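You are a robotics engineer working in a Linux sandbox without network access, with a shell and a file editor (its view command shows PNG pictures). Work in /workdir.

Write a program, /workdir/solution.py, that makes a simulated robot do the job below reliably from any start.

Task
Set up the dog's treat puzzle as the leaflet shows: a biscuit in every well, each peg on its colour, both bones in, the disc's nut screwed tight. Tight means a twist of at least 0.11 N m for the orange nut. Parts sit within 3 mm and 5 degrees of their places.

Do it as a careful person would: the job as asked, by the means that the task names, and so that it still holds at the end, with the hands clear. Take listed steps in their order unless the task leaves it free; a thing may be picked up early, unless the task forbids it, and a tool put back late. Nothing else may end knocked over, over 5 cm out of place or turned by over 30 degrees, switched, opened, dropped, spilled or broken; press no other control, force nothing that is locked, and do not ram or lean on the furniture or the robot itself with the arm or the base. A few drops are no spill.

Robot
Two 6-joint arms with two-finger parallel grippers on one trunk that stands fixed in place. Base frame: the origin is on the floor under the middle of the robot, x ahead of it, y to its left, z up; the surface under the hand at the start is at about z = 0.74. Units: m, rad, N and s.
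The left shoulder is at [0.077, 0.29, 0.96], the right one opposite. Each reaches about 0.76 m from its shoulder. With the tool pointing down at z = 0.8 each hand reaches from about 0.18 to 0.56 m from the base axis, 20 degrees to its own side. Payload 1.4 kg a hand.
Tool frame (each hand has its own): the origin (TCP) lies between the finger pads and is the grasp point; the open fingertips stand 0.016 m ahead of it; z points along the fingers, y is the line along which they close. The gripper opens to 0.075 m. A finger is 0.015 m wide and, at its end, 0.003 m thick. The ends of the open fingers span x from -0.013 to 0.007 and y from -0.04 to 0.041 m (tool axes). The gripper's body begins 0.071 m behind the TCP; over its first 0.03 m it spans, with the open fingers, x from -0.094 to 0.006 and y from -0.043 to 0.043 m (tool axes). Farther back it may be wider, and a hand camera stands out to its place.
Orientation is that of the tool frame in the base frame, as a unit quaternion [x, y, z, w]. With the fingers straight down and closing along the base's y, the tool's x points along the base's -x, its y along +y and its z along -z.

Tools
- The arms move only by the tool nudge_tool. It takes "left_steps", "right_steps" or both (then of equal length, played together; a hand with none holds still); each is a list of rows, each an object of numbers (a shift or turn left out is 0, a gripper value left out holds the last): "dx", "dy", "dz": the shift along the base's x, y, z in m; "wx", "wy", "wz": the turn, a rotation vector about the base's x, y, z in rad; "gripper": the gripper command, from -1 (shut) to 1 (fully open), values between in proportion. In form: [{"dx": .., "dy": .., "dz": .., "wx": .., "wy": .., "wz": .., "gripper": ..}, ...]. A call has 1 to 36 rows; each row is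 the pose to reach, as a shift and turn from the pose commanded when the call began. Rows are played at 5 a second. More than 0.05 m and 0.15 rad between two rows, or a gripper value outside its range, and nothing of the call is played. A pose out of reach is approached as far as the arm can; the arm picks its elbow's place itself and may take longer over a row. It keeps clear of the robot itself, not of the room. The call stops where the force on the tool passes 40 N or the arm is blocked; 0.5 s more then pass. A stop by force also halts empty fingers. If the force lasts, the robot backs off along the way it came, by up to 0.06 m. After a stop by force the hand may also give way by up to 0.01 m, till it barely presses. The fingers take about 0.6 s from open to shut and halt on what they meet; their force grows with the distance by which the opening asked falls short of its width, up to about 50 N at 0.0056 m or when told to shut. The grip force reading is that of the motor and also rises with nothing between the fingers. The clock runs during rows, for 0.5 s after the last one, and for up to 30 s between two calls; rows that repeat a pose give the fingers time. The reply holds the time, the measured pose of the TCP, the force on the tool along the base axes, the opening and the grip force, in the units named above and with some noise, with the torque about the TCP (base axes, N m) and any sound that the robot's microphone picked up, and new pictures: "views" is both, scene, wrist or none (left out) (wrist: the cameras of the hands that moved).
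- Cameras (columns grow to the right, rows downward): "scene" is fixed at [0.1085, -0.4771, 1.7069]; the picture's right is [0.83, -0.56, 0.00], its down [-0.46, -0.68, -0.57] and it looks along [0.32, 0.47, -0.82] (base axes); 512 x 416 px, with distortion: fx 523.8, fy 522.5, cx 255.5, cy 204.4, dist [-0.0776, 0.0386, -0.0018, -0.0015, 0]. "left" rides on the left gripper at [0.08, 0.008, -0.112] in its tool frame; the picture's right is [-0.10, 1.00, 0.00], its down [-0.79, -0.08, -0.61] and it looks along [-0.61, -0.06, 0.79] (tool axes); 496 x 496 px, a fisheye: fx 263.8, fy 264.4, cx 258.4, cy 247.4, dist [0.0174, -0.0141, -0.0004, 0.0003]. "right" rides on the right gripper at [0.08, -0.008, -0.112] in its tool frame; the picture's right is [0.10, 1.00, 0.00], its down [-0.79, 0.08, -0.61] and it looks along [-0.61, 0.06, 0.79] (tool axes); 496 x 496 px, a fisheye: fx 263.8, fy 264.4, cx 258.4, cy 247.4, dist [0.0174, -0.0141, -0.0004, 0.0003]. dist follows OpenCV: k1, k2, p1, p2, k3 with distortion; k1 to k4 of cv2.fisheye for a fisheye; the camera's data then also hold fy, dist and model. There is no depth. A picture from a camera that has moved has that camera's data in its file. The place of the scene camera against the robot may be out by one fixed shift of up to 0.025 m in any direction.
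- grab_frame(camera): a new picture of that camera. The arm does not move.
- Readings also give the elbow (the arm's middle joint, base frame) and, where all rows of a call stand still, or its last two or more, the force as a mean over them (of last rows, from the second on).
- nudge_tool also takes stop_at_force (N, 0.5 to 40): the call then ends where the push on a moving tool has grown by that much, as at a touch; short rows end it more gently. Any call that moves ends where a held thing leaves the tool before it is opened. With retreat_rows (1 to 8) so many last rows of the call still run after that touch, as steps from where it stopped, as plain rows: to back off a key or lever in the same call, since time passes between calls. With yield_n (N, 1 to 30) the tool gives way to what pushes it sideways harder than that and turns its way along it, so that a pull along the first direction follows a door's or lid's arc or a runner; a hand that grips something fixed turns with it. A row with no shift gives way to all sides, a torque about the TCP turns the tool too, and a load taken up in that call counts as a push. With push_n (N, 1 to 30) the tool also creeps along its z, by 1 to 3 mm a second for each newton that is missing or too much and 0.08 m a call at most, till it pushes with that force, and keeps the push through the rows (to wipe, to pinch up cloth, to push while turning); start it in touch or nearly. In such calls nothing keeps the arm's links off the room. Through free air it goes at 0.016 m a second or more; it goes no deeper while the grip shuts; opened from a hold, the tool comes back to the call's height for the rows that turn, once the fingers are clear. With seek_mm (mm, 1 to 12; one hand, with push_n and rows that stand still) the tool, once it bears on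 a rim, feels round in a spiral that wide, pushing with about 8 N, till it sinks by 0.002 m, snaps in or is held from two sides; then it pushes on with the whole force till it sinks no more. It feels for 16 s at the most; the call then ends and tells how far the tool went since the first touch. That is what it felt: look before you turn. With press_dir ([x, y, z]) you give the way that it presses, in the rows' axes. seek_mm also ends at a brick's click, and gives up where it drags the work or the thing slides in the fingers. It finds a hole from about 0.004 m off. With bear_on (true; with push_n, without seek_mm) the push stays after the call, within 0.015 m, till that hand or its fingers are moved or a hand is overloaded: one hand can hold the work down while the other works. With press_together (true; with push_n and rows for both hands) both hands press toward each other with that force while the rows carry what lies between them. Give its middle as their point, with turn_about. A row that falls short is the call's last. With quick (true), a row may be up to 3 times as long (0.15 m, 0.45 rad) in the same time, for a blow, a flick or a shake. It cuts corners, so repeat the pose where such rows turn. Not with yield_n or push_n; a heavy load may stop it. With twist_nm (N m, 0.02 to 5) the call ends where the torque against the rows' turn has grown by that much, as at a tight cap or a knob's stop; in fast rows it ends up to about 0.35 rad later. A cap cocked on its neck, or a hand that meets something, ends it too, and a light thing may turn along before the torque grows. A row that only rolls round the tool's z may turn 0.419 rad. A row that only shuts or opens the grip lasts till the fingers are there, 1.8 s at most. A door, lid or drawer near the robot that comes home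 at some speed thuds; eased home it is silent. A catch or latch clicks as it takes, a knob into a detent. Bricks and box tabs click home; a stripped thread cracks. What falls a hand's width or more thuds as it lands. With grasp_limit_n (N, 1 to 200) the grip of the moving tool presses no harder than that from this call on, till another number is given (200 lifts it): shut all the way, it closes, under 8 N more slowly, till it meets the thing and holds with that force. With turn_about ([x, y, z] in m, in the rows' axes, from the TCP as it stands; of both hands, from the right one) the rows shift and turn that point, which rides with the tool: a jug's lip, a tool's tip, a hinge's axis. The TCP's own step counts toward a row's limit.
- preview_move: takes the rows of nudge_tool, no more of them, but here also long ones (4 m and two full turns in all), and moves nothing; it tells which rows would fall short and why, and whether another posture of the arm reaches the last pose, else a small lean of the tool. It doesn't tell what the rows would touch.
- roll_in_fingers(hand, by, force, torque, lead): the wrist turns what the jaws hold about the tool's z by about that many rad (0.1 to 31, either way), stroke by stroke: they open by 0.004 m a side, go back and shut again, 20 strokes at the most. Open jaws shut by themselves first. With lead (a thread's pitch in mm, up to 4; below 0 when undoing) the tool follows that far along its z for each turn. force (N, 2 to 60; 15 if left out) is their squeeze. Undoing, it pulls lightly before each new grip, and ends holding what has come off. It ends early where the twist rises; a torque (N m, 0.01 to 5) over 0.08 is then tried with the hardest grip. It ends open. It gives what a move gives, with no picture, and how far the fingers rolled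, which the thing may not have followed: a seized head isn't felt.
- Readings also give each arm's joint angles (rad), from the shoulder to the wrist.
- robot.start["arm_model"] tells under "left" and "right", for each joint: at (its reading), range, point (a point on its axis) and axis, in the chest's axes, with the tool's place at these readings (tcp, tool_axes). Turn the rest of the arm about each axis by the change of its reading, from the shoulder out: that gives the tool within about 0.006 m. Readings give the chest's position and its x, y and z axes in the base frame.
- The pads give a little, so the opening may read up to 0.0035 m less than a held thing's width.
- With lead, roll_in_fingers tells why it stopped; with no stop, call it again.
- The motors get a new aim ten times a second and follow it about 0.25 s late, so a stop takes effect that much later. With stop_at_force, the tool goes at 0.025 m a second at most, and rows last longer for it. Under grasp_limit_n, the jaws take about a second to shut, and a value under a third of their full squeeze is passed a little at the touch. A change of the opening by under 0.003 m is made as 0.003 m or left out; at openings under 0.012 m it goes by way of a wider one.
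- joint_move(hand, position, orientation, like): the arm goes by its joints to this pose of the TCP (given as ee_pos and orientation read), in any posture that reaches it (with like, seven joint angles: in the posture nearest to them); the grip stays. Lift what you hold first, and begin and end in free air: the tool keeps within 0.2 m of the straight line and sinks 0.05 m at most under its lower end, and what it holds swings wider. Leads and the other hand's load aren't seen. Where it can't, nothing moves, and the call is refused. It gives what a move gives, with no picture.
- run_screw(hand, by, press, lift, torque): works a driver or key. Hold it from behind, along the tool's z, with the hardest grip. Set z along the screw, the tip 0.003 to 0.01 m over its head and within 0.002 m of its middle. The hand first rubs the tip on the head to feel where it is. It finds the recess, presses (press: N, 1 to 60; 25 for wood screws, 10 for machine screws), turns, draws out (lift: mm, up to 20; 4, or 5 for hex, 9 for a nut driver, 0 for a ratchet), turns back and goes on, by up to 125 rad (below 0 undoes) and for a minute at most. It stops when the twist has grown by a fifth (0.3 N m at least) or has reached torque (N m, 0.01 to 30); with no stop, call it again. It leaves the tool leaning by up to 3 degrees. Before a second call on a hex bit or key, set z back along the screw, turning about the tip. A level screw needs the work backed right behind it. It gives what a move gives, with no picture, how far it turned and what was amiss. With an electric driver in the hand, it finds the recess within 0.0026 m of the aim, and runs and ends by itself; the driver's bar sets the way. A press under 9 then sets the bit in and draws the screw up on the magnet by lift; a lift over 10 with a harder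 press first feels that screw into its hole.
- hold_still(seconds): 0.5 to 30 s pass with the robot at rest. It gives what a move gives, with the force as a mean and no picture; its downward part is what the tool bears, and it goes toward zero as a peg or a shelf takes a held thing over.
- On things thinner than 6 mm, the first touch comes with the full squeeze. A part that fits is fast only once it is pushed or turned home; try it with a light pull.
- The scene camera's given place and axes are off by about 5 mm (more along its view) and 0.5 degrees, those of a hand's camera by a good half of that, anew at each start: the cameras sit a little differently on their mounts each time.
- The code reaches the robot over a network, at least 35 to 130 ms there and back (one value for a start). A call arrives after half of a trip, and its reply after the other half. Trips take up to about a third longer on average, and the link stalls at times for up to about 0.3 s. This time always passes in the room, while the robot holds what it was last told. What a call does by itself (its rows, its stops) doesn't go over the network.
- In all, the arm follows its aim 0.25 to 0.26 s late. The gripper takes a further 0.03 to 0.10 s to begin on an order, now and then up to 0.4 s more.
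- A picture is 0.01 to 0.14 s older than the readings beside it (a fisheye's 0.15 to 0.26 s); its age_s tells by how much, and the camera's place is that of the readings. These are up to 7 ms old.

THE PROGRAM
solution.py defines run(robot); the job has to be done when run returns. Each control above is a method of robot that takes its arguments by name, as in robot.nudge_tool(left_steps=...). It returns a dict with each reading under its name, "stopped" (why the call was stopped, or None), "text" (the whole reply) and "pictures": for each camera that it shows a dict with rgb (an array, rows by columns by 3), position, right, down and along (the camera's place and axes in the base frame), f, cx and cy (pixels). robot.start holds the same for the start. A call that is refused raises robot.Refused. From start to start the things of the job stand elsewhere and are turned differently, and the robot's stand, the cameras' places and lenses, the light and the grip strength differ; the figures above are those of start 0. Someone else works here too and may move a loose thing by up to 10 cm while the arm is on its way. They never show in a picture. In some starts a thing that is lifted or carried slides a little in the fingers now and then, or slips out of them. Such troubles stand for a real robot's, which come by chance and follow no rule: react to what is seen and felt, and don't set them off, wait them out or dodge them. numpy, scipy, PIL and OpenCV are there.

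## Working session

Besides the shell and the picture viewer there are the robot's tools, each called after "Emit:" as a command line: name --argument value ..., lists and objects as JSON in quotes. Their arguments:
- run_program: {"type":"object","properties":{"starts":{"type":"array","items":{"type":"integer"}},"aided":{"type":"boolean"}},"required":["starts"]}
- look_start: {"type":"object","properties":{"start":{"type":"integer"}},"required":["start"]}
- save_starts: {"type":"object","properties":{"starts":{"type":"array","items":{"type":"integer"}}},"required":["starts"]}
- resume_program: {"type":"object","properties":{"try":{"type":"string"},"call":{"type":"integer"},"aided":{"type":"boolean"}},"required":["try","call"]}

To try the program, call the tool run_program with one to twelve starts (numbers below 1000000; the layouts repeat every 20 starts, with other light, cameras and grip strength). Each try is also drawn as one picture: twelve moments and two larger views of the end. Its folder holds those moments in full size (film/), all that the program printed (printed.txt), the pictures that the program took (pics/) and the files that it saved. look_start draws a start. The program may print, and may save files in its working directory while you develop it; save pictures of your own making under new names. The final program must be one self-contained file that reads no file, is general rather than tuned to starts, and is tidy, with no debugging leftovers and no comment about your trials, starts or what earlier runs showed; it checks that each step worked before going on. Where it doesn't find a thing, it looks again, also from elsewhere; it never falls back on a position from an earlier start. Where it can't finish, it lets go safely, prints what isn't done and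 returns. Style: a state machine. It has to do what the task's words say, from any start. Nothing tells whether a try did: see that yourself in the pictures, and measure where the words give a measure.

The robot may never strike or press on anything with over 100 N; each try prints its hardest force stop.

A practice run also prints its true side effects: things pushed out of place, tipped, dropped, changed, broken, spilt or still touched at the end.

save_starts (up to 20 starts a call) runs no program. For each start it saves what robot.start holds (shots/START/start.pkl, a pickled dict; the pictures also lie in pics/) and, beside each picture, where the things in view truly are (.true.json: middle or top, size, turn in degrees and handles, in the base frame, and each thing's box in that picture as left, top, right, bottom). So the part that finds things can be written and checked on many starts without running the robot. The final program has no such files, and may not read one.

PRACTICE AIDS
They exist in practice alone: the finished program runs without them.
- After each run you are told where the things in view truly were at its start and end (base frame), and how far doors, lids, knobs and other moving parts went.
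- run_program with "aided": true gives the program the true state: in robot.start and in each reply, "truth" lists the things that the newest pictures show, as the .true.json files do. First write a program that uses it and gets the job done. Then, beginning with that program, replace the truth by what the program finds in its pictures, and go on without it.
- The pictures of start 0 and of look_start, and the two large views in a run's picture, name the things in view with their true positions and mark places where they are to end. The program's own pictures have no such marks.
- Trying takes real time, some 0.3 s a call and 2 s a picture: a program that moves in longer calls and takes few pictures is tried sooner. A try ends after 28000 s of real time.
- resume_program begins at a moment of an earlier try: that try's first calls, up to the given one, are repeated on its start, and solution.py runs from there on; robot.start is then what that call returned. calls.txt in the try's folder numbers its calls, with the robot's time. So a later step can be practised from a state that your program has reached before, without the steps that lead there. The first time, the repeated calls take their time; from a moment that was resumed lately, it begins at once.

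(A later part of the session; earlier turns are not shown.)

View /workdir/tmp/a.png

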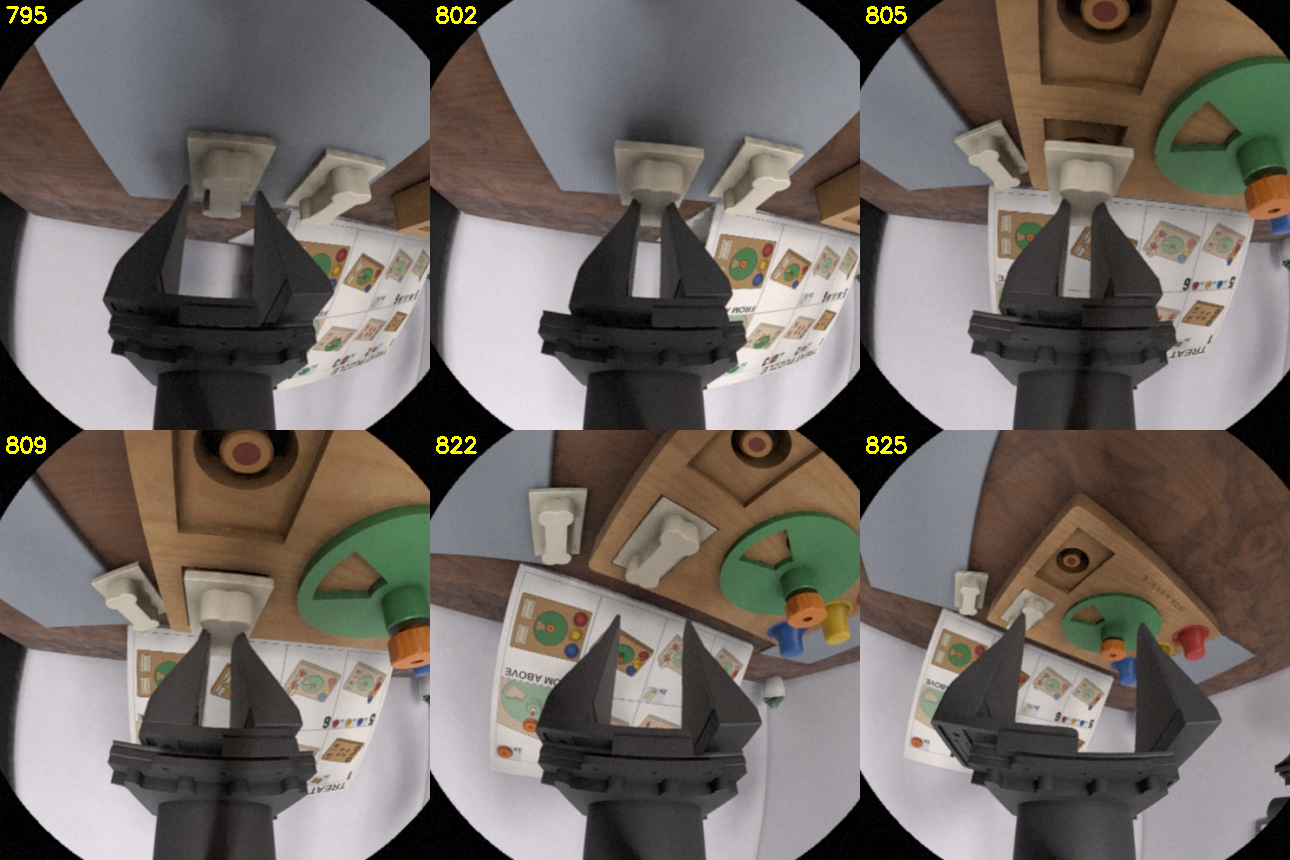

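```bash
cd /workdir; md5sum solution.py bak/final_037.py; wc -l solution.py src/*; ls runs | tail -20
```

```text
b374d4478e3b0ef543064cf10e4de76d  solution.py
b374d4478e3b0ef543064cf10e4de76d  bak/final_037.py
  2019 solution.py
   193 src/a_geometry.py
   221 src/b_vision.py
   153 src/c_shapes.py
   334 src/d_arms.py
   345 src/e_scene.py
   471 src/f_moves.py
   326 src/g_job.py
  4062 total
032_start41
032_start42
033_start39
034_start39
035_start12
035_start5
036_start12
036_start5
037_start43
037_start44
037_start45
037_start46
037_start47
037_start48
037_start49
037_start50
037_start51
037_start52
037_start53
037_start54
```

```bash
cd /workdir; cat src/g_job.py
```

```text
# ---------------------------------------------------------------- the job

DISC_YAW = -90 * DEG
NUT_SEAT = 26
NUT_START = 33
PITCH = 1.25 * MM
SEATING_TWIST = 0.15
FINAL_TWIST = 0.22
STROKES_ALLOWED = 45
SETBACKS_ALLOWED = 10

PEG_SEATS = [(PEGS[colour], *socket, -SEAT_DEPTH) for colour, socket in SOCKETS.items()]
BONE_SEATS = [(BONE, *recess, -SEAT_DEPTH) for recess in RECESSES]

# Places on the table that both hands reach, the handiest first.
RELAY_SPOTS = [(x, y) for x in (0.365, 0.335, 0.305, 0.275) for y in (0.0, 0.05, -0.05)] + [(0.305, -0.2)]

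# Looks at the table: the bearing from the shoulder, outward in degrees, and the distance.
FIRST_LOOKS = {"left": [(-10, 0.46), (15, 0.46), (40, 0.46)], "right": [(-35, 0.46), (-10, 0.46), (15, 0.46)]}
SEARCHES = [(-35, 0.46), (-10, 0.46), (15, 0.46), (40, 0.46), (30, 0.32), (0, 0.32), (-30, 0.32), (-55, 0.34),
            (-25, 0.55), (0, 0.55), (25, 0.55)]

State = enum.Enum("State", "CALIBRATE BISCUITS DISC ALIGN NUT TIGHTEN PEGS BONES TRIM INSPECT CLEAR DONE")

TASKS = {State.CALIBRATE: "finding the base", State.BISCUITS: "a biscuit in every well",
         State.DISC: "the disc on its stud", State.ALIGN: "the disc's window toward the bones",
         State.NUT: "the nut on the stud", State.TIGHTEN: "the nut screwed tight",
         State.PEGS: "each peg on its colour", State.BONES: "both bones in", State.TRIM: "the disc set straight",
         State.INSPECT: "the last check", State.CLEAR: "the hands clear"}


class Job:
    """The state machine. Each state's method does one piece of work, checks it and names the next state."""

    def __init__(self, robot):
        self.scene = Scene()
        self.troubles = (Setback, Stopped, robot.Refused)
        self.workers = [Worker(robot, side, self.scene) for side in ("left", "right")]
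        self.worker = self.workers[0]
        self.empty_wells = list(WELLS)
        self.sought, self.retrying = None, False
        self.steps = {State.CALIBRATE: self.calibrate, State.BISCUITS: self.biscuits, State.DISC: self.disc,
                      State.ALIGN: self.align, State.NUT: self.nut, State.TIGHTEN: self.tighten, State.PEGS: self.pegs,
                      State.BONES: self.bones, State.TRIM: self.trim, State.INSPECT: self.inspect,
                      State.CLEAR: self.clear}

    def run(self):
        state, setbacks = State.CALIBRATE, collections.Counter()
        while state is not State.DONE:
            try:
                trace("state", None, [], state.name)
                state = self.steps[state]()
                self.retrying = False
            except self.troubles as trouble:
                print(f"Setback at {TASKS[state]}: {trouble}")
                self.recover()
                self.retrying = True
                setbacks[state] += 1
                if setbacks[state] > SETBACKS_ALLOWED:
                    left = [task for other, task in TASKS.items() if state.value <= other.value < State.CLEAR.value]
                    print("Not done:", "; ".join(left) or TASKS[state])
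                    state = State.CLEAR if left else State.DONE

    def recover(self):
        """Sets down what the hand still holds. Otherwise opens it and looks from several sides at what is under it."""
        worker, scene = self.worker, self.scene
        try:
            if worker.held and worker.grips(worker.held):
                worker.lift_off()
                if scene.base_lost:
                    worker.find_base()
                worker.set_down(worker.facing(self.free_spot(worker.held)))
                return
        except self.troubles as trouble:
            print(f"Setback while setting down: {trouble}")
        try:
            doubted = [thing for thing in scene.loose() if length(thing.middle - worker.hand.tool[:3, 3]) < 25 * MM]
            scene.forget(worker.held, *doubted)
            worker.let_go()
            if scene.base_lost:
                worker.find_base()
            elif self.sought:
                for picture in worker.views_of(worker.hand.tool[:3, 3], SEARCHING_VIEWS):
                    scene.take_stock(picture, self.sought)
        except self.troubles as trouble:
            print(f"Setback while letting go: {trouble}")

    # ---- shared steps

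    def use(self, worker):
        """Only one arm is over the table at a time."""
        if worker is not self.worker:
            self.worker.park()
            self.worker = worker
        return worker

    def nearest(self, point):
        return self.use(min(self.workers, key=lambda worker: length(worker.hand.shoulder - point)))

    def find(self, shape, wanted=1):
        """The loose parts of this kind. While too few are known, the hands look about."""
        for worker in sorted(self.workers, key=lambda worker: worker is not self.worker):
            for bearing, distance in SEARCHES:
                if len(self.scene.loose(shape)) < wanted:
                    self.use(worker).survey(bearing, distance, shape)
        if wanted and not self.scene.loose(shape):
            raise Setback(f"no {shape.name} was found")
        return self.scene.loose(shape)

    def free_spot(self, thing):
        """A place on the table between the arms with room round it."""
        spots = [level((x, y, self.scene.table)) for x, y in RELAY_SPOTS]
        return Thing(thing.shape, max(spots, key=lambda spot: min(self.scene.room(thing.shape, spot, thing), 35 * MM)))

    def easiest(self, goal, rise, swing=0.0):
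        """The best plan for bringing a loose part to the goal, with its worker and part. Those on the base go first."""
        def remoteness(thing):
            return length(thing.middle - goal.middle) - self.scene.on_board(thing.middle)

        for thing in sorted(self.find(goal.shape), key=remoteness):
            options = [(worker.plan(thing, goal.pose, rise, swing), worker, thing) for worker in self.workers]
            options = [option for option in options if option[0]]
            if options:
                return min(options, key=lambda option: option[0].cost)
        return None

    def fetch(self, goal, rise, swing=0.0):
        """Gets a part into a hand that reaches its goal, by way of the table if no one hand can do it."""
        self.sought = goal.shape
        option = self.easiest(goal, rise, swing)
        if not option:
            spot = self.free_spot(goal)
            self.pick(self.easiest(spot, HOVER), spot).set_down(spot)
            option = self.easiest(goal, rise, swing)
        return self.pick(option, goal)

    def pick(self, option, goal):
        if not option:
            self.scene.forget(*self.scene.loose(goal.shape))
            raise Setback(f"no hand can take the {goal.shape.name}")
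        plan, worker, thing = option
        trace("plan", thing, thing.pose[:3, 3], worker.hand.side, np.round(np.array(plan[1:]) / [DEG, DEG, MM, DEG]).tolist())
        self.use(worker).take(thing, goal, plan)
        return worker

    def views_of(self, point, views=CLOSE_VIEWS):
        """Pictures of a place on the base, by the hand at work unless that is too far off."""
        if length((point - self.worker.hand.shoulder)[:2]) > 0.64:
            self.nearest(point)
        return self.worker.views_of(point, views)

    def filled(self, well):
        """Whether most looks from different sides show a biscuit in a well."""
        pictures = self.views_of(self.scene.place(BISCUIT, *well, 0).middle, CLOSE_VIEWS[1:])
        return sum(self.scene.holds_biscuit(picture, well) for picture in pictures) > 1

    def confirm(self, goal):
        """Whether a part is seen in this place. If it is not, what was thought to be there counts as loose."""
        scene, self.sought = self.scene, goal.shape
        thing = scene.at(goal) or Thing(goal.shape, goal.pose)
        if not any(scene.sits(picture, thing, goal) for picture in self.views_of(goal.middle, SLANTING_VIEWS)):
            thing.put(thing.pose, None)
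            return False
        if thing not in scene.things:
            scene.things.append(thing)
        return True

    def vacant(self, seats):
        goals = [self.scene.place(*seat) for seat in seats]
        return [goal for goal in goals if self.scene.at(goal) not in self.scene.placed()]

    def insert(self, goal, rim):
        """Brings a part to its seat, which lies this deep under a rim, and checks it from above."""
        if self.retrying and self.confirm(goal):
            return
        worker = self.fetch(goal, rim + HOVER)
        for _ in range(3):
            worker.bring(goal, rim, 1.2 * MM)
            if worker.sink(goal):
                break
            worker.lift_off()
        else:
            raise Setback(f"the {goal.shape.name} does not go in")
        worker.release(goal)
        if not self.confirm(goal):
            raise Setback(f"the {goal.shape.name} is not in its place")

    def disc_error(self):
        """How far the disc has yet to turn."""
        disc = self.scene.placed(DISC)[0]
        if not any(self.scene.refit(picture, disc) for picture in self.views_of(disc.middle, CLOSE_VIEWS[1:])):
            raise Setback("the disc is not seen")
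        trace("align", disc, [], wrapped(DISC_YAW - yaw_of(disc.local)) / DEG, round(disc.fit.share, 2))
        return wrapped(DISC_YAW - yaw_of(disc.local))

    # ---- the states

    def calibrate(self):
        for worker in self.workers:
            self.use(worker).calibrate()
            for bearing, distance in FIRST_LOOKS[worker.hand.side]:
                worker.survey(bearing, distance)
        return State.BISCUITS

    def biscuits(self):
        """The farthest well comes first, so that no biscuit is carried over a full one."""
        scene = self.scene
        if self.retrying and len(scene.loose(BISCUIT)) < len(self.empty_wells):
            self.empty_wells = [well for well in self.empty_wells if not self.filled(well)]
            self.find(BISCUIT, len(self.empty_wells))
        if not self.empty_wells:
            return State.DISC
        supply = np.median([biscuit.middle for biscuit in self.find(BISCUIT)], 0)
        well = max(self.empty_wells, key=lambda well: length(scene.place(BISCUIT, *well, 0).middle - supply))
        goal = scene.place(BISCUIT, *well, -WELL_DEPTH)
        worker = self.fetch(goal, WELL_DEPTH * MM + HOVER)
        worker.drop_in(goal, (WELL_DEPTH - rim_depth(well)) * MM)
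        if not any(scene.holds_biscuit(picture, well) for picture in self.views_of(goal.middle)):
            raise Setback("the biscuit is not in its well")
        self.empty_wells.remove(well)
        return State.BISCUITS

    def disc(self):
        self.insert(self.scene.place(DISC, 0, 0, 0), STUD_HEIGHT * MM)
        return State.ALIGN

    def align(self):
        disc = self.scene.placed(DISC)[0]
        worker = self.nearest(disc.middle)
        for _ in range(5):
            angle = np.clip(self.disc_error(), -2 * SWING, 2 * SWING)
            if abs(angle) < 1.5 * DEG:
                return State.NUT
            worker.grip_on_stud(disc, -angle / 2, HOLDS[DISC].force)
            before = heading_of(worker.hand.tool)
            worker.swing(worker.hand.tool, angle)
            disc.local = level((0, 0, 0), yaw_of(disc.local) + heading_of(worker.hand.tool) - before)
            worker.let_go()
        raise Setback("the disc does not turn into place")

    def nut(self):
        """Gives the nut its first turn. A light pull tells whether it has caught the thread."""
        goal = self.scene.place(NUT, 0, 0, NUT_START)
        if self.retrying and self.confirm(goal):
            return State.TIGHTEN
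        worker = self.fetch(goal, HOVER, SWING)
        hand, nut = worker.hand, worker.held
        for _ in range(3):
            worker.bring(goal, (STUD_HEIGHT - NUT_START) * MM, 1 * MM)
            worker.sink(goal)
            start = worker.holding_at(goal, -8 * MM)
            hand.go(start, speed=0.02)
            trace("nut on", nut, step_to(goal.pose, nut.pose), hand.force.tolist())
            worker.swing(start, -2 * SWING)
            down = hand.tool
            hand.go(raised(down, 12 * MM), speed=0.03)
            trace("pull", nut, step_to(down, hand.tool), hand.force.tolist())
            if step_to(down, hand.tool)[2] < 3 * MM and worker.height_over(goal) < 5 * MM:
                nut.put(goal.pose, self.scene)
                hand.go(down, speed=0.03)
                worker.let_go()
                return State.TIGHTEN
        raise Setback("the nut does not catch the thread")

    def tighten(self):
        nut = self.scene.placed(NUT)[0]
        worker = self.nearest(nut.middle)
        tilt = worker.grip_on_stud(nut, SWING, RUNNING_GRIP)
        idle_twists = []
        for stroke in range(STROKES_ALLOWED):
            stopped = worker.swing(worker.astride(nut, SWING, tilt), -2 * SWING, twist_nm=SEATING_TWIST)
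            trace("stroke", nut, [nut.local[2, 3]], stroke, worker.hand.twist, worker.hand.width, worker.hand.force.tolist(), (stopped or "")[:70])
            if not stopped:
                idle_twists.append(worker.hand.twist)
                nut.local[2, 3] = max(nut.local[2, 3] - PITCH * SWING / np.pi, NUT_SEAT * MM)
            worker.regrip(nut, tilt, look=stopped or stroke % 4 == 3)
            if stopped:
                friction = max(np.median(idle_twists), 0) if idle_twists else 0.05
                if worker.wind(nut, tilt, friction + FINAL_TWIST):
                    worker.let_go()
                    if nut.local[2, 3] > (NUT_SEAT + 2.5) * MM:
                        raise Setback("the nut binds above its seat")
                    return State.PEGS
                worker.regrip(nut, tilt, look=True)
        raise Setback("the nut does not get tight")

    def pegs(self):
        for goal in self.vacant(PEG_SEATS):
            self.insert(goal, SEAT_DEPTH * MM)
            return State.PEGS
        return State.BONES

    def bones(self):
        for goal in self.vacant(BONE_SEATS):
            self.insert(goal, SEAT_DEPTH * MM)
            return State.BONES
        return State.TRIM

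    def trim(self):
        """The disc spins freely under its nut, so the work on the base may have turned it."""
        disc = self.scene.placed(DISC)[0]
        for _ in range(6):
            angle = self.disc_error()
            if abs(angle) < 2.5 * DEG:
                return State.INSPECT
            self.nearest((disc.pose @ RIM_FRAME)[:3, 3]).turn_by_rim(disc, np.clip(angle, -15 * DEG, 15 * DEG))
        raise Setback("the disc does not turn into place")

    def inspect(self):
        """Looks once more at the pegs and bones. One that is out of place is put in again."""
        if self.vacant(PEG_SEATS + BONE_SEATS):
            return State.PEGS
        for seat in BONE_SEATS + PEG_SEATS:
            if not self.confirm(self.scene.place(*seat)):
                raise Setback(f"the {seat[0].name} has left its place")
        return State.CLEAR

    def clear(self):
        self.worker.park()
        return State.DONE


def run(robot):
    Job(robot).run()
```

```bash
cd /workdir; cat src/f_moves.py
```

```text
# ---------------------------------------------------------------- what a hand can do

TIP_REACH = 14.7 * MM
HOVER = 14 * MM
TRAVEL_ROOM = 24 * MM
CARRY_SPEED = 0.12
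SWING = 50 * DEG
RUNNING_GRIP = 10
WINDING_GRIP = 28

# How each kind of part is held: its width there, the opening to come with, the fingertips' height on it, the force.
Hold = collections.namedtuple("Hold", "width opening height force")
HOLDS = {BISCUIT: Hold(20 * MM, 40 * MM, 8 * MM, 5), LYING_BISCUIT: Hold(20 * MM, 40 * MM, 4 * MM, 5),
         NUT: Hold(34 * MM, 56 * MM, 10 * MM, 15), DISC: Hold(32 * MM, 56 * MM, 10 * MM, 30),
         DISC_RIM: Hold(9.4 * MM, 26 * MM, 1 * MM, 10), BONE: Hold(14.5 * MM, 42 * MM, 11 * MM, 20),
         **{peg: Hold(33.5 * MM, 56 * MM, 27 * MM, 20) for peg in PEGS.values()}}

# The hand's way of taking a thing, and the turn about the upright that it gives it.
Plan = collections.namedtuple("Plan", "cost heading tilt opening turn")

# Places over the table from which to look for the base.
OVERVIEWS = [(0.42, 0.1), (0.36, 0.0), (0.36, 0.2), (0.36, -0.1)]

# Views of the base for a hand's calibration: the tool's offset (y toward the hand's side), its turn and tilt.
CALIBRATION_VIEWS = [((-0.04, 0.04, 0.10), 0, 10), ((-0.04, 0.14, 0.10), -45, 0), ((-0.03, -0.04, 0.10), 45, 10),
                     ((-0.06, -0.03, 0.17), 10, 0), ((-0.13, 0.08, 0.08), 0, 20), ((0.0, 0.10, 0.09), -20, 0),
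                     ((-0.02, 0.0, 0.08), 0, 20)]

# Views of a place: the tool's height over the base's top, its turn and tilt.
CLOSE_VIEWS = [(0.085, 0, 0), (0.13, 0, 0), (0.11, 25, 0), (0.11, -25, 0)]
SLANTING_VIEWS = [(0.08, 0, 28), (0.08, 30, 28), (0.08, -30, 28), (0.10, 0, 10)]
SEARCHING_VIEWS = [(0.12, 0, 10), (0.10, 50, 15), (0.10, -50, 15)]

# A narrowing spiral, wide enough to overcome the joints' friction.
STIRRING = [np.array([radius * np.cos(angle), radius * np.sin(angle), 0, 0, 0, 1.5 * DEG * np.sin(1.5 * angle)])
            for radius, angle in zip(np.linspace(8 * MM, 3 * MM, 20), np.arange(20) * 45 * DEG)]


class Setback(Exception):
    """A step did not work out."""


def grip_pose(shape, frame, heading, tilt):
    """The tool's pose for holding a thing that has this pose. It leans as the thing does."""
    axes = tool_axes(heading - yaw_of(frame), tilt)
    tip = (HOLDS[shape].height + 7 * MM * np.sin(tilt)) * UP
    return frame @ pose(tip - TIP_REACH * axes[:, 2], axes)


class Worker:
    """One hand's skills."""

    def __init__(self, robot, side, scene):
        self.hand, self.scene = Hand(robot, side, scene.calibration), scene
        self.outward = 1 if side == "left" else -1
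        self.failed_grips = []

    @property
    def held(self):
        return next((thing for thing in self.scene.things if thing.carrier is self.hand), None)

    # ---- getting about

    def drawn_in(self, target):
        """The pose, brought toward the shoulder till it is in easy reach."""
        inward = unit((self.hand.shoulder - target[:3, 3]) * [1, 1, 0])
        for distance in np.arange(0, 0.2, 0.01):
            nearer = pose(target[:3, 3] + distance * inward, target[:3, :3])
            if self.hand.reaches(nearer):
                return nearer
        raise Setback("a pose is out of reach")

    def lift(self, height, speed=0.06):
        self.hand.go(self.drawn_in(raised(self.hand.tool, height)), speed=speed)

    def stance(self, point, turn=0.0, tilt=0.0):
        """A pose at the point, as little tilted as the reach allows."""
        point = np.array(point)
        for tilt in np.arange(tilt, 37 * DEG, 2 * DEG):
            target = pose(point, tool_axes(self.hand.heading_to(point) + turn, tilt))
            if self.hand.reaches(target):
                return target
        return self.drawn_in(target)

    def room(self, tool):
        """How far the hand and its load would be from the table and everything on it."""
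        bodies = [(hand_shape(round(self.hand.width, 2)), tool)]
        if self.held:
            bodies.append((self.held.shape, tool @ self.held.local))
        lowest = min(carried(frame, shape.points)[:, 2].min() for shape, frame in bodies)
        return min(lowest - self.scene.table - MAT_THICK * MM, *[self.scene.room(*body) for body in bodies])

    def clear_height(self, tool, height):
        while self.room(raised(tool, height - tool[2, 3])) < TRAVEL_ROOM and height < 0.95:
            height += 4 * MM
        return height

    def travel(self, target, grip=None):
        """Goes to a pose, no higher over what lies between than is needed. A load rises late and sinks early."""
        start = self.hand.tool
        step = step_to(start, target)
        ways = [moved(start, share * step) for share in np.linspace(0, 1, int(length(step[:2]) / 0.02) + 3)]
        lowest = min(start[2, 3], target[2, 3])
        needed = [lowest, *[self.clear_height(way, lowest) for way in ways[1:-1]], lowest]
        lead = 2 if self.held else len(ways)
        heights = [min(max(needed[:k + lead + 1]), max(needed[max(k - lead, 0):])) for k in range(len(ways))]
        corners = [k for k in range(len(ways)) if k in (0, len(ways) - 1) or np.ptp(heights[k - 1:k + 2]) > 0]
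        path = [self.drawn_in(raised(ways[k], heights[k] - ways[k][2, 3])) for k in corners
                if 0 < k < len(ways) - 1 or heights[k] > ways[k][2, 3] + 2 * MM]
        self.hand.go(*path, target, speed=CARRY_SPEED if self.held else 0.16, grip=grip)

    def park(self):
        self.travel(self.stance((0.30, self.outward * 0.44, 0.96)))

    # ---- looking

    def look(self, fallen=None):
        picture = self.scene.look(self.hand)
        self.scene.take_stock(picture, fallen)
        return picture

    def views_of(self, point, views=CLOSE_VIEWS):
        """Pictures of a place, each from somewhere else, for as long as they are asked for."""
        top = np.r_[point[:2], self.scene.frame[2, 3]]
        for rise, turn, tilt in views:
            self.travel(self.stance(top + rise * UP, turn * DEG, tilt * DEG))
            yield self.scene.look(self.hand)

    def find_base(self):
        """Looks over the table from high up. Returns a picture that shows the base."""
        hand, scene = self.hand, self.scene
        if hand.tool[2, 3] < 0.9:
            self.lift(0.9 - hand.tool[2, 3], speed=0.1)
        for x, y in OVERVIEWS:
            hand.go(self.stance((x, y, 0.95)))
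            picture = hand.picture()
            scene.find_board(hand, picture)
            if not scene.base_lost:
                return picture
        raise Setback("the base was not found")

    def calibrate(self):
        hand, scene = self.hand, self.scene
        picture = self.find_base()
        hand.gains = hand.gains * balance(picture, scene.frame)
        for (dx, dy, dz), turn, tilt in CALIBRATION_VIEWS:
            point = scene.frame[:3, 3] + [dx, self.outward * dy - 0.02, dz]
            hand.go(self.stance(point, self.outward * turn * DEG, tilt * DEG), grip=OPEN_WIDTH)
            picture = scene.look(hand)
            if turn == 0:
                self.see_fingers(picture)

    def see_fingers(self, picture):
        picture = copy.copy(picture)
        picture.camera, picture.fingers = self.hand.mount, ()
        fit = Fit(picture, FINGERTIPS, np.eye(4), spread_of(3, 3, 0.5, 0.5), (8, 5, 3, 2))
        if fit.share > 0.6:
            self.scene.calibration.see_fingers(self.hand, fit)

    def survey(self, bearing, radius, fallen=None):
        """Looks at the table in this direction from the shoulder."""
        bearing = self.outward * bearing * DEG
        x, y = self.hand.shoulder[:2] + radius * np.array([np.cos(bearing), np.sin(bearing)])
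        self.travel(self.stance((x, y, 0.90), tilt=22 * DEG), grip=OPEN_WIDTH)
        return self.look(fallen)

    # ---- planning

    def grip_cost(self, thing, frame, heading, tilt, rise):
        """How awkward it is to hold the thing at this pose and to rise from there."""
        tool = grip_pose(thing.shape, frame, heading, tilt)
        bend = min(self.hand.bend_at(tool), self.hand.bend_at(raised(tool, rise)) + 0.05)
        if bend < 0.65:
            return np.inf
        return 60 * max(0.85 - bend, 0) + 0.05 * abs(wrapped(heading - self.hand.heading_to(frame[:3, 3]))) / DEG

    def taking(self, thing, heading, tilt):
        """The cost of taking a thing this way, and the opening for it, which is narrow where there is little room."""
        cost, hold = self.grip_cost(thing, thing.pose, heading, tilt, self.rise(thing)), HOLDS[thing.shape]
        cost += 50 * sum(length(place - thing.middle) < 20 * MM and abs(wrapped(way - heading)) < 25 * DEG
                         for place, way in self.failed_grips)
        tool = raised(grip_pose(thing.shape, thing.pose, heading, tilt), self.scene.sunk(thing))
        for opening, extra in ((hold.opening, 0), (hold.width + 8 * MM, 30)) if cost < np.inf else ():
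            room = self.scene.room(hand_shape(opening), tool, but=thing)
            if room > 1 * MM:
                return cost + extra + 3 * max(8 - room / MM, 0), heading, opening
        return np.inf, heading, hold.opening

    def headings(self, shape, frame):
        """A bone is held across its shaft, a lying biscuit by its ends or sides, the other parts any way round."""
        bearing = self.hand.heading_to(frame[:3, 3])
        turns = {BONE: [0], LYING_BISCUIT: [0, 90]}.get(shape)
        if turns:
            return [bearing + wrapped(yaw_of(frame) + turn * DEG - bearing, np.pi) for turn in turns]
        return bearing + np.array([0, 20, -20, 40, -40, 60, -60, 80, -80]) * DEG

    def plan(self, thing, goal, rise, swing=0.0):
        """The easiest way for this hand to bring a thing to the goal, or None."""
        heading = self.headings(BONE, goal)[0] if thing.shape is BONE else self.hand.heading_to(goal[:3, 3])
        ways, plans = self.headings(thing.shape, thing.pose), []
        for tilt in np.arange(10, 37, 2) * DEG:
            if plans and min(plans).cost < tilt / DEG:
                break
            giving = max(self.grip_cost(thing, goal, heading + turn, tilt, rise) for turn in {swing, -swing})
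            if giving < np.inf:
                taking, way, opening = min(self.taking(thing, way, tilt) for way in ways)
                if taking < np.inf:
                    plans.append(Plan(tilt / DEG + taking + giving, way, tilt, opening, heading + swing - way))
        return min(plans, default=None)

    # ---- taking and giving

    def close_in(self, thing, grip, force):
        """Lowers the open fingers round a thing and shuts them. grip() gives the tool's pose for it."""
        hand, scene, hold = self.hand, self.scene, HOLDS[thing.shape]
        hand.settle(raised(grip(), self.rise(thing)), min((hand.width - hold.width) / 8, 2 * MM), 6 * MM)
        hand.go(grip(), speed=0.06)
        for _ in range(3):
            if not scene.refit(scene.look(hand), thing):
                raise Setback(f"the {thing.shape.name} is not between the fingers")
            trace("take", thing, step_to(hand.tool, grip()), round(thing.fit.share, 2))
            if hand.settle(grip(), 1.5 * MM, 2 * MM) < 6 * MM:
                break
        self.shut_on(thing, force)

    def shut_on(self, thing, force):
        self.hand.grip(0, force)
        trace("width", thing, [self.hand.width])
        if not self.grips(thing):
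            raise Setback(f"the fingers did not close on the {thing.shape.name}")

    def grips(self, thing):
        return -4.5 * MM < self.hand.width - HOLDS[thing.shape].width < 2 * MM

    @staticmethod
    def rise(thing):
        """How far the fingers have to rise from their hold to be well over a thing."""
        return thing.shape.height - HOLDS[thing.shape].height + HOVER

    def take(self, thing, goal, plan):
        """Picks a thing up, and turns the goal's mark to the way that it will arrive."""
        hand, shape, planned, tilt = self.hand, thing.shape, thing.pose, plan.tilt
        period = {BONE: np.pi, LYING_BISCUIT: np.pi}.get(shape)

        def grip():
            nonlocal tilt
            heading = plan.heading + (wrapped(yaw_of(thing.pose) - yaw_of(planned), period) if period else 0)
            while tilt < plan.tilt + 5 * DEG and hand.bend_at(grip_pose(shape, thing.pose, heading, tilt)) < 0.65:
                tilt += 2 * DEG
            return grip_pose(shape, thing.pose, heading, tilt)

        self.travel(raised(grip(), self.rise(thing)), grip=plan.opening)
        self.look()
        near = [other for other in self.scene.loose(shape)
                if other.shape is shape and length(step_to(planned, other.pose)[:2]) < 18 * MM]
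        if not near:
            raise Setback(f"the {shape.name} is not where it was")
        thing = near[0]
        try:
            self.close_in(thing, grip, HOLDS[shape].force)
        except (Setback, Stopped):
            self.failed_grips.append((thing.middle, plan.heading))
            raise
        thing.put(thing.pose, hand)
        thing.put(moved(thing.pose, np.r_[-carried(thing.local, shape.middle)[1] * hand.tool[:3, 1], 0, 0, 0]), hand)
        yaw = yaw_of(thing.pose) + plan.turn
        if shape is BONE:
            yaw -= wrapped(yaw - yaw_of(goal.pose), period)
        goal.put(level(goal.pose[:3, 3], yaw), goal.carrier)
        hand.go(raised(hand.tool, self.rise(thing)), speed=0.06)
        self.check_load()

    def check_load(self):
        """Measures how the load sits in the fingers, and the hand against the base."""
        thing, picture = self.held, self.scene.look(self.hand)
        if not self.grips(thing):
            raise Setback(f"the {thing.shape.name} has slipped")
        self.scene.refit_load(picture, thing)
        trace("load", thing, thing.local[:3, 3], lean_of(thing.pose) / DEG)

    def holding_at(self, goal, height):
        """The tool's pose that has the load this high over its goal."""
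        tool = raised(goal.pose, height) @ inverse(self.held.local)
        if not self.hand.bend_at(tool):
            raise Setback(f"the {self.held.shape.name} sits awry in the fingers")
        return tool

    def height_over(self, goal):
        return step_to(goal.pose, self.held.pose)[2]

    def bring(self, goal, rim, within):
        """Brings the load to just over a rim. A miss is corrected on a new descent, where the friction is the same."""
        hand = self.hand
        for _ in range(4):
            if self.scene.base_lost:
                self.find_base()
            self.travel(self.holding_at(goal, rim + HOVER))
            self.check_load()
            if not self.scene.base_lost and length(step_to(goal.pose, self.held.pose)[:2]) < 20 * MM:
                break
        else:
            raise Setback(f"the {self.held.shape.name} does not get over its place")
        hand.go(self.holding_at(goal, rim + HOVER), speed=0.05)
        for attempt in range(4):
            hand.go(self.holding_at(goal, rim + 4 * MM), speed=0.03)
            self.check_load()
            miss = step_to(hand.tool, self.holding_at(goal, rim + 4 * MM))
            trace("bring", self.held, miss, (1000 * hand.lag[:3]).round(1))
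            if attempt == 3 or (length(miss[:2]) < within and length(miss[3:]) < 1.5 * DEG):
                hand.correct(0.7 * miss * [0, 0, 1, 0, 0, 0])
                return
            hand.correct(miss * (0.5 if attempt else 0.9))
            hand.go(self.holding_at(goal, rim + HOVER), speed=0.05)

    def sink(self, goal):
        """Pushes the load lightly into its seat, working it loose where it catches. Returns whether it is in."""
        hand, thing = self.hand, self.held
        for attempt in range(4):
            if attempt:
                self.work_loose(goal, stir=attempt > 1)
            height = np.inf
            while height == np.inf or 1.5 * MM < self.height_over(goal) < height - 6 * MM:
                height = self.height_over(goal)
                hand.go(self.holding_at(goal, max(height - 16 * MM, -5 * MM)), speed=0.025)
            self.scene.calibration.loosen_board()
            self.check_load()
            trace("sink", thing, step_to(thing.pose, goal.pose), hand.force.tolist())
            if self.height_over(goal) < 1.5 * MM and lean_of(thing.pose) < 3 * DEG:
                return True
        return False

    def work_loose(self, goal, stir):
        """A push on a rim bends the arm aside. This draws the load back to the middle, and may stir it there."""
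        aim, lead = self.holding_at(goal, self.height_over(goal) - 6 * MM), np.zeros(6)
        for _ in range(4):
            miss = step_to(self.held.pose, goal.pose)[:2]
            trace("slide", self.held, step_to(self.held.pose, goal.pose), (1000 * lead[:2]).round(1), self.hand.force.tolist())
            if length(miss) < 1 * MM:
                break
            lead[:2] = np.clip(lead[:2] + miss, -12 * MM, 12 * MM)
            self.hand.go(moved(aim, lead), speed=0.03)
        if stir:
            self.hand.go(*[moved(aim, lead + step) for step in STIRRING], moved(aim, lead), speed=0.035)

    def release(self, goal, opening=None):
        """Takes the push off, lets go and rises."""
        hand, thing = self.hand, self.held
        if opening is None:
            hand.go(raised(hand.tool, 1 * MM), speed=0.03)
        hand.grip(opening or HOLDS[thing.shape].opening)
        thing.put(goal.pose, goal.carrier)
        self.lift(self.rise(thing) + HOVER)

    def lift_off(self):
        """Raises the load till it is clear of the stud or the ground."""
        foot = self.held.pose[:3, 3]
        over_stud = length((foot - self.scene.frame[:3, 3])[:2]) < self.held.shape.radius
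        self.lift(max(self.scene.ground(foot)[0] + STUD_HEIGHT * MM * over_stud + HOVER - foot[2], 0), speed=0.04)

    def facing(self, spot):
        """The spot's mark, turned so that the hand comes to it straight from the shoulder."""
        turn = self.hand.heading_to(spot.middle) - heading_of(self.hand.tool)
        spot.put(level(spot.pose[:3, 3], yaw_of(self.held.pose) + turn), None)
        return spot

    def set_down(self, spot):
        self.travel(self.holding_at(spot, HOVER))
        self.check_load()
        self.hand.go(self.holding_at(spot, -7 * MM), speed=0.025)
        self.release(spot)
        self.look()

    def drop_in(self, goal, rim):
        """Lets a biscuit go with the fingertips just inside the well, whose rim is this high over its floor."""
        hand, thing = self.hand, self.held
        self.bring(goal, rim + 2 * MM, 2 * MM)
        tips = carried(hand.tool, [0, 0, TIP_REACH])[2] - thing.pose[2, 3]
        hand.go(self.holding_at(goal, rim - tips), speed=0.03)
        hand.settle(self.holding_at(goal, rim - tips), 2.5 * MM, 3 * MM, tries=3)
        trace("lower", thing, step_to(thing.pose, raised(goal.pose, rim - tips)), round(tips, 4))
        self.release(goal, HOLDS[thing.shape].width + 5 * MM)
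        self.scene.forget(thing)

    # ---- turning on the stud

    def astride(self, thing, turn, tilt):
        """The pose for holding a thing on the stud, turned so far from the arm's own heading."""
        foot = carried(self.scene.frame, thing.local[2, 3] * UP)
        return grip_pose(thing.shape, pose(foot), self.hand.heading_to(foot) + turn, tilt)

    def easy_tilt(self, thing, poses, least=10):
        """The least tilt at which the holds poses(tilt) on a thing, and the rise from them, are in easy reach."""
        for tilt in np.arange(least, 41, 2) * DEG:
            ways = [raised(way, rise) for way in poses(tilt) for rise in (0, self.rise(thing))]
            if min(map(self.hand.bend_at, ways)) > 0.7:
                return tilt
        raise Setback(f"the {thing.shape.name} is out of reach")

    def swing(self, start, angle, speed=0.16, **options):
        """Turns the tool from this pose about the stud. Returns why the robot stopped, if it did."""
        stud = self.scene.frame
        turns = np.linspace(0, angle, int(abs(angle) / (15 * DEG)) + 2)[1:]
        rows = self.hand.rows_through([stud @ level((0, 0, 0), turn) @ inverse(stud) @ start for turn in turns], speed)
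        return self.hand.play(rows + rows[-1:] * 2, **options)

    def grip_on_stud(self, thing, swing, force):
        """Comes from anywhere and takes hold at one end of a swing."""
        tilt = self.easy_tilt(thing, lambda tilt: [self.astride(thing, turn, tilt) for turn in (swing, -swing)])
        self.travel(raised(self.astride(thing, swing, tilt), self.rise(thing)), grip=HOLDS[thing.shape].opening)
        self.scene.look(self.hand)
        self.close_in(thing, lambda: self.astride(thing, swing, tilt), force)
        return tilt

    def swung(self, thing):
        """How far the hand is turned from the arm's own heading."""
        return wrapped(heading_of(self.hand.tool) - self.hand.heading_to(thing.middle))

    def regrip(self, nut, tilt, look):
        """Opens, swings back and takes the nut for the next stroke."""
        hand = self.hand
        hand.grip(HOLDS[NUT].width + 12 * MM)
        turn = self.swung(nut)
        self.swing(self.astride(nut, turn, tilt), SWING - turn)
        if look:
            self.scene.refit(self.scene.look(hand), nut)
            trace("seen", nut, nut.local[:3, 3])
        hand.settle(self.astride(nut, SWING, tilt), 2.5 * MM, 3 * MM, tries=3)
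        self.shut_on(nut, RUNNING_GRIP)

    def wind(self, nut, tilt, twist):
        """Turns the nut on in small steps. Returns whether the twist rose to this value and stayed there."""
        hand = self.hand
        hand.grip(0, WINDING_GRIP)
        for turn in np.arange(SWING, 0, -1.5 * DEG):
            self.swing(self.astride(nut, turn, tilt), -1.5 * DEG)
            trace("wind", nut, [], turn / DEG, self.swung(nut) / DEG, hand.twist, hand.width)
            if hand.twist > twist:
                hand.read(hand.robot.hold_still(seconds=0.5))
                trace("held", nut, [], hand.twist, twist)
                if hand.twist > twist:
                    return True
        return False

    def turn_by_rim(self, disc, angle):
        """With the nut over its hub, the disc is turned by the strip of rim outside its window."""
        hand, rim = self.hand, Thing(DISC_RIM, disc.pose @ RIM_FRAME)

        def pinch(turn, tilt):
            frame = self.scene.frame @ level((0, 0, 0), yaw_of(disc.local) + turn) @ RIM_FRAME
            return grip_pose(DISC_RIM, frame, yaw_of(frame), tilt)

        tilt = self.easy_tilt(rim, lambda tilt: [pinch(0, tilt), pinch(angle, tilt)], least=22)
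        self.travel(self.drawn_in(raised(pinch(0, tilt), 45 * MM)), grip=HOLDS[DISC_RIM].opening)
        for rise in (self.rise(rim), 0):
            self.scene.look(hand)
            hand.settle(raised(pinch(0, tilt), rise), 1.5 * MM, 1 * MM)
            if length(step_to(hand.tool, raised(pinch(0, tilt), rise))[:3]) > 5 * MM:
                raise Setback("the fingers do not get to the disc's rim")
        self.shut_on(rim, HOLDS[DISC_RIM].force)
        hand.settle(moved(hand.tool, step_to(pinch(0, tilt), pinch(angle, tilt))), 0.7 * MM, 3 * MM, tries=8)
        disc.local = level((0, 0, 0), yaw_of(disc.local) + angle)
        self.let_go(opening=HOLDS[DISC_RIM].opening)

    def let_go(self, opening=None):
        """Takes the strain off, opens and rises."""
        hand = self.hand
        hand.relax()
        hand.grip(opening or np.clip(hand.width + 20 * MM, 40 * MM, OPEN_WIDTH))
        self.lift(40 * MM)
```

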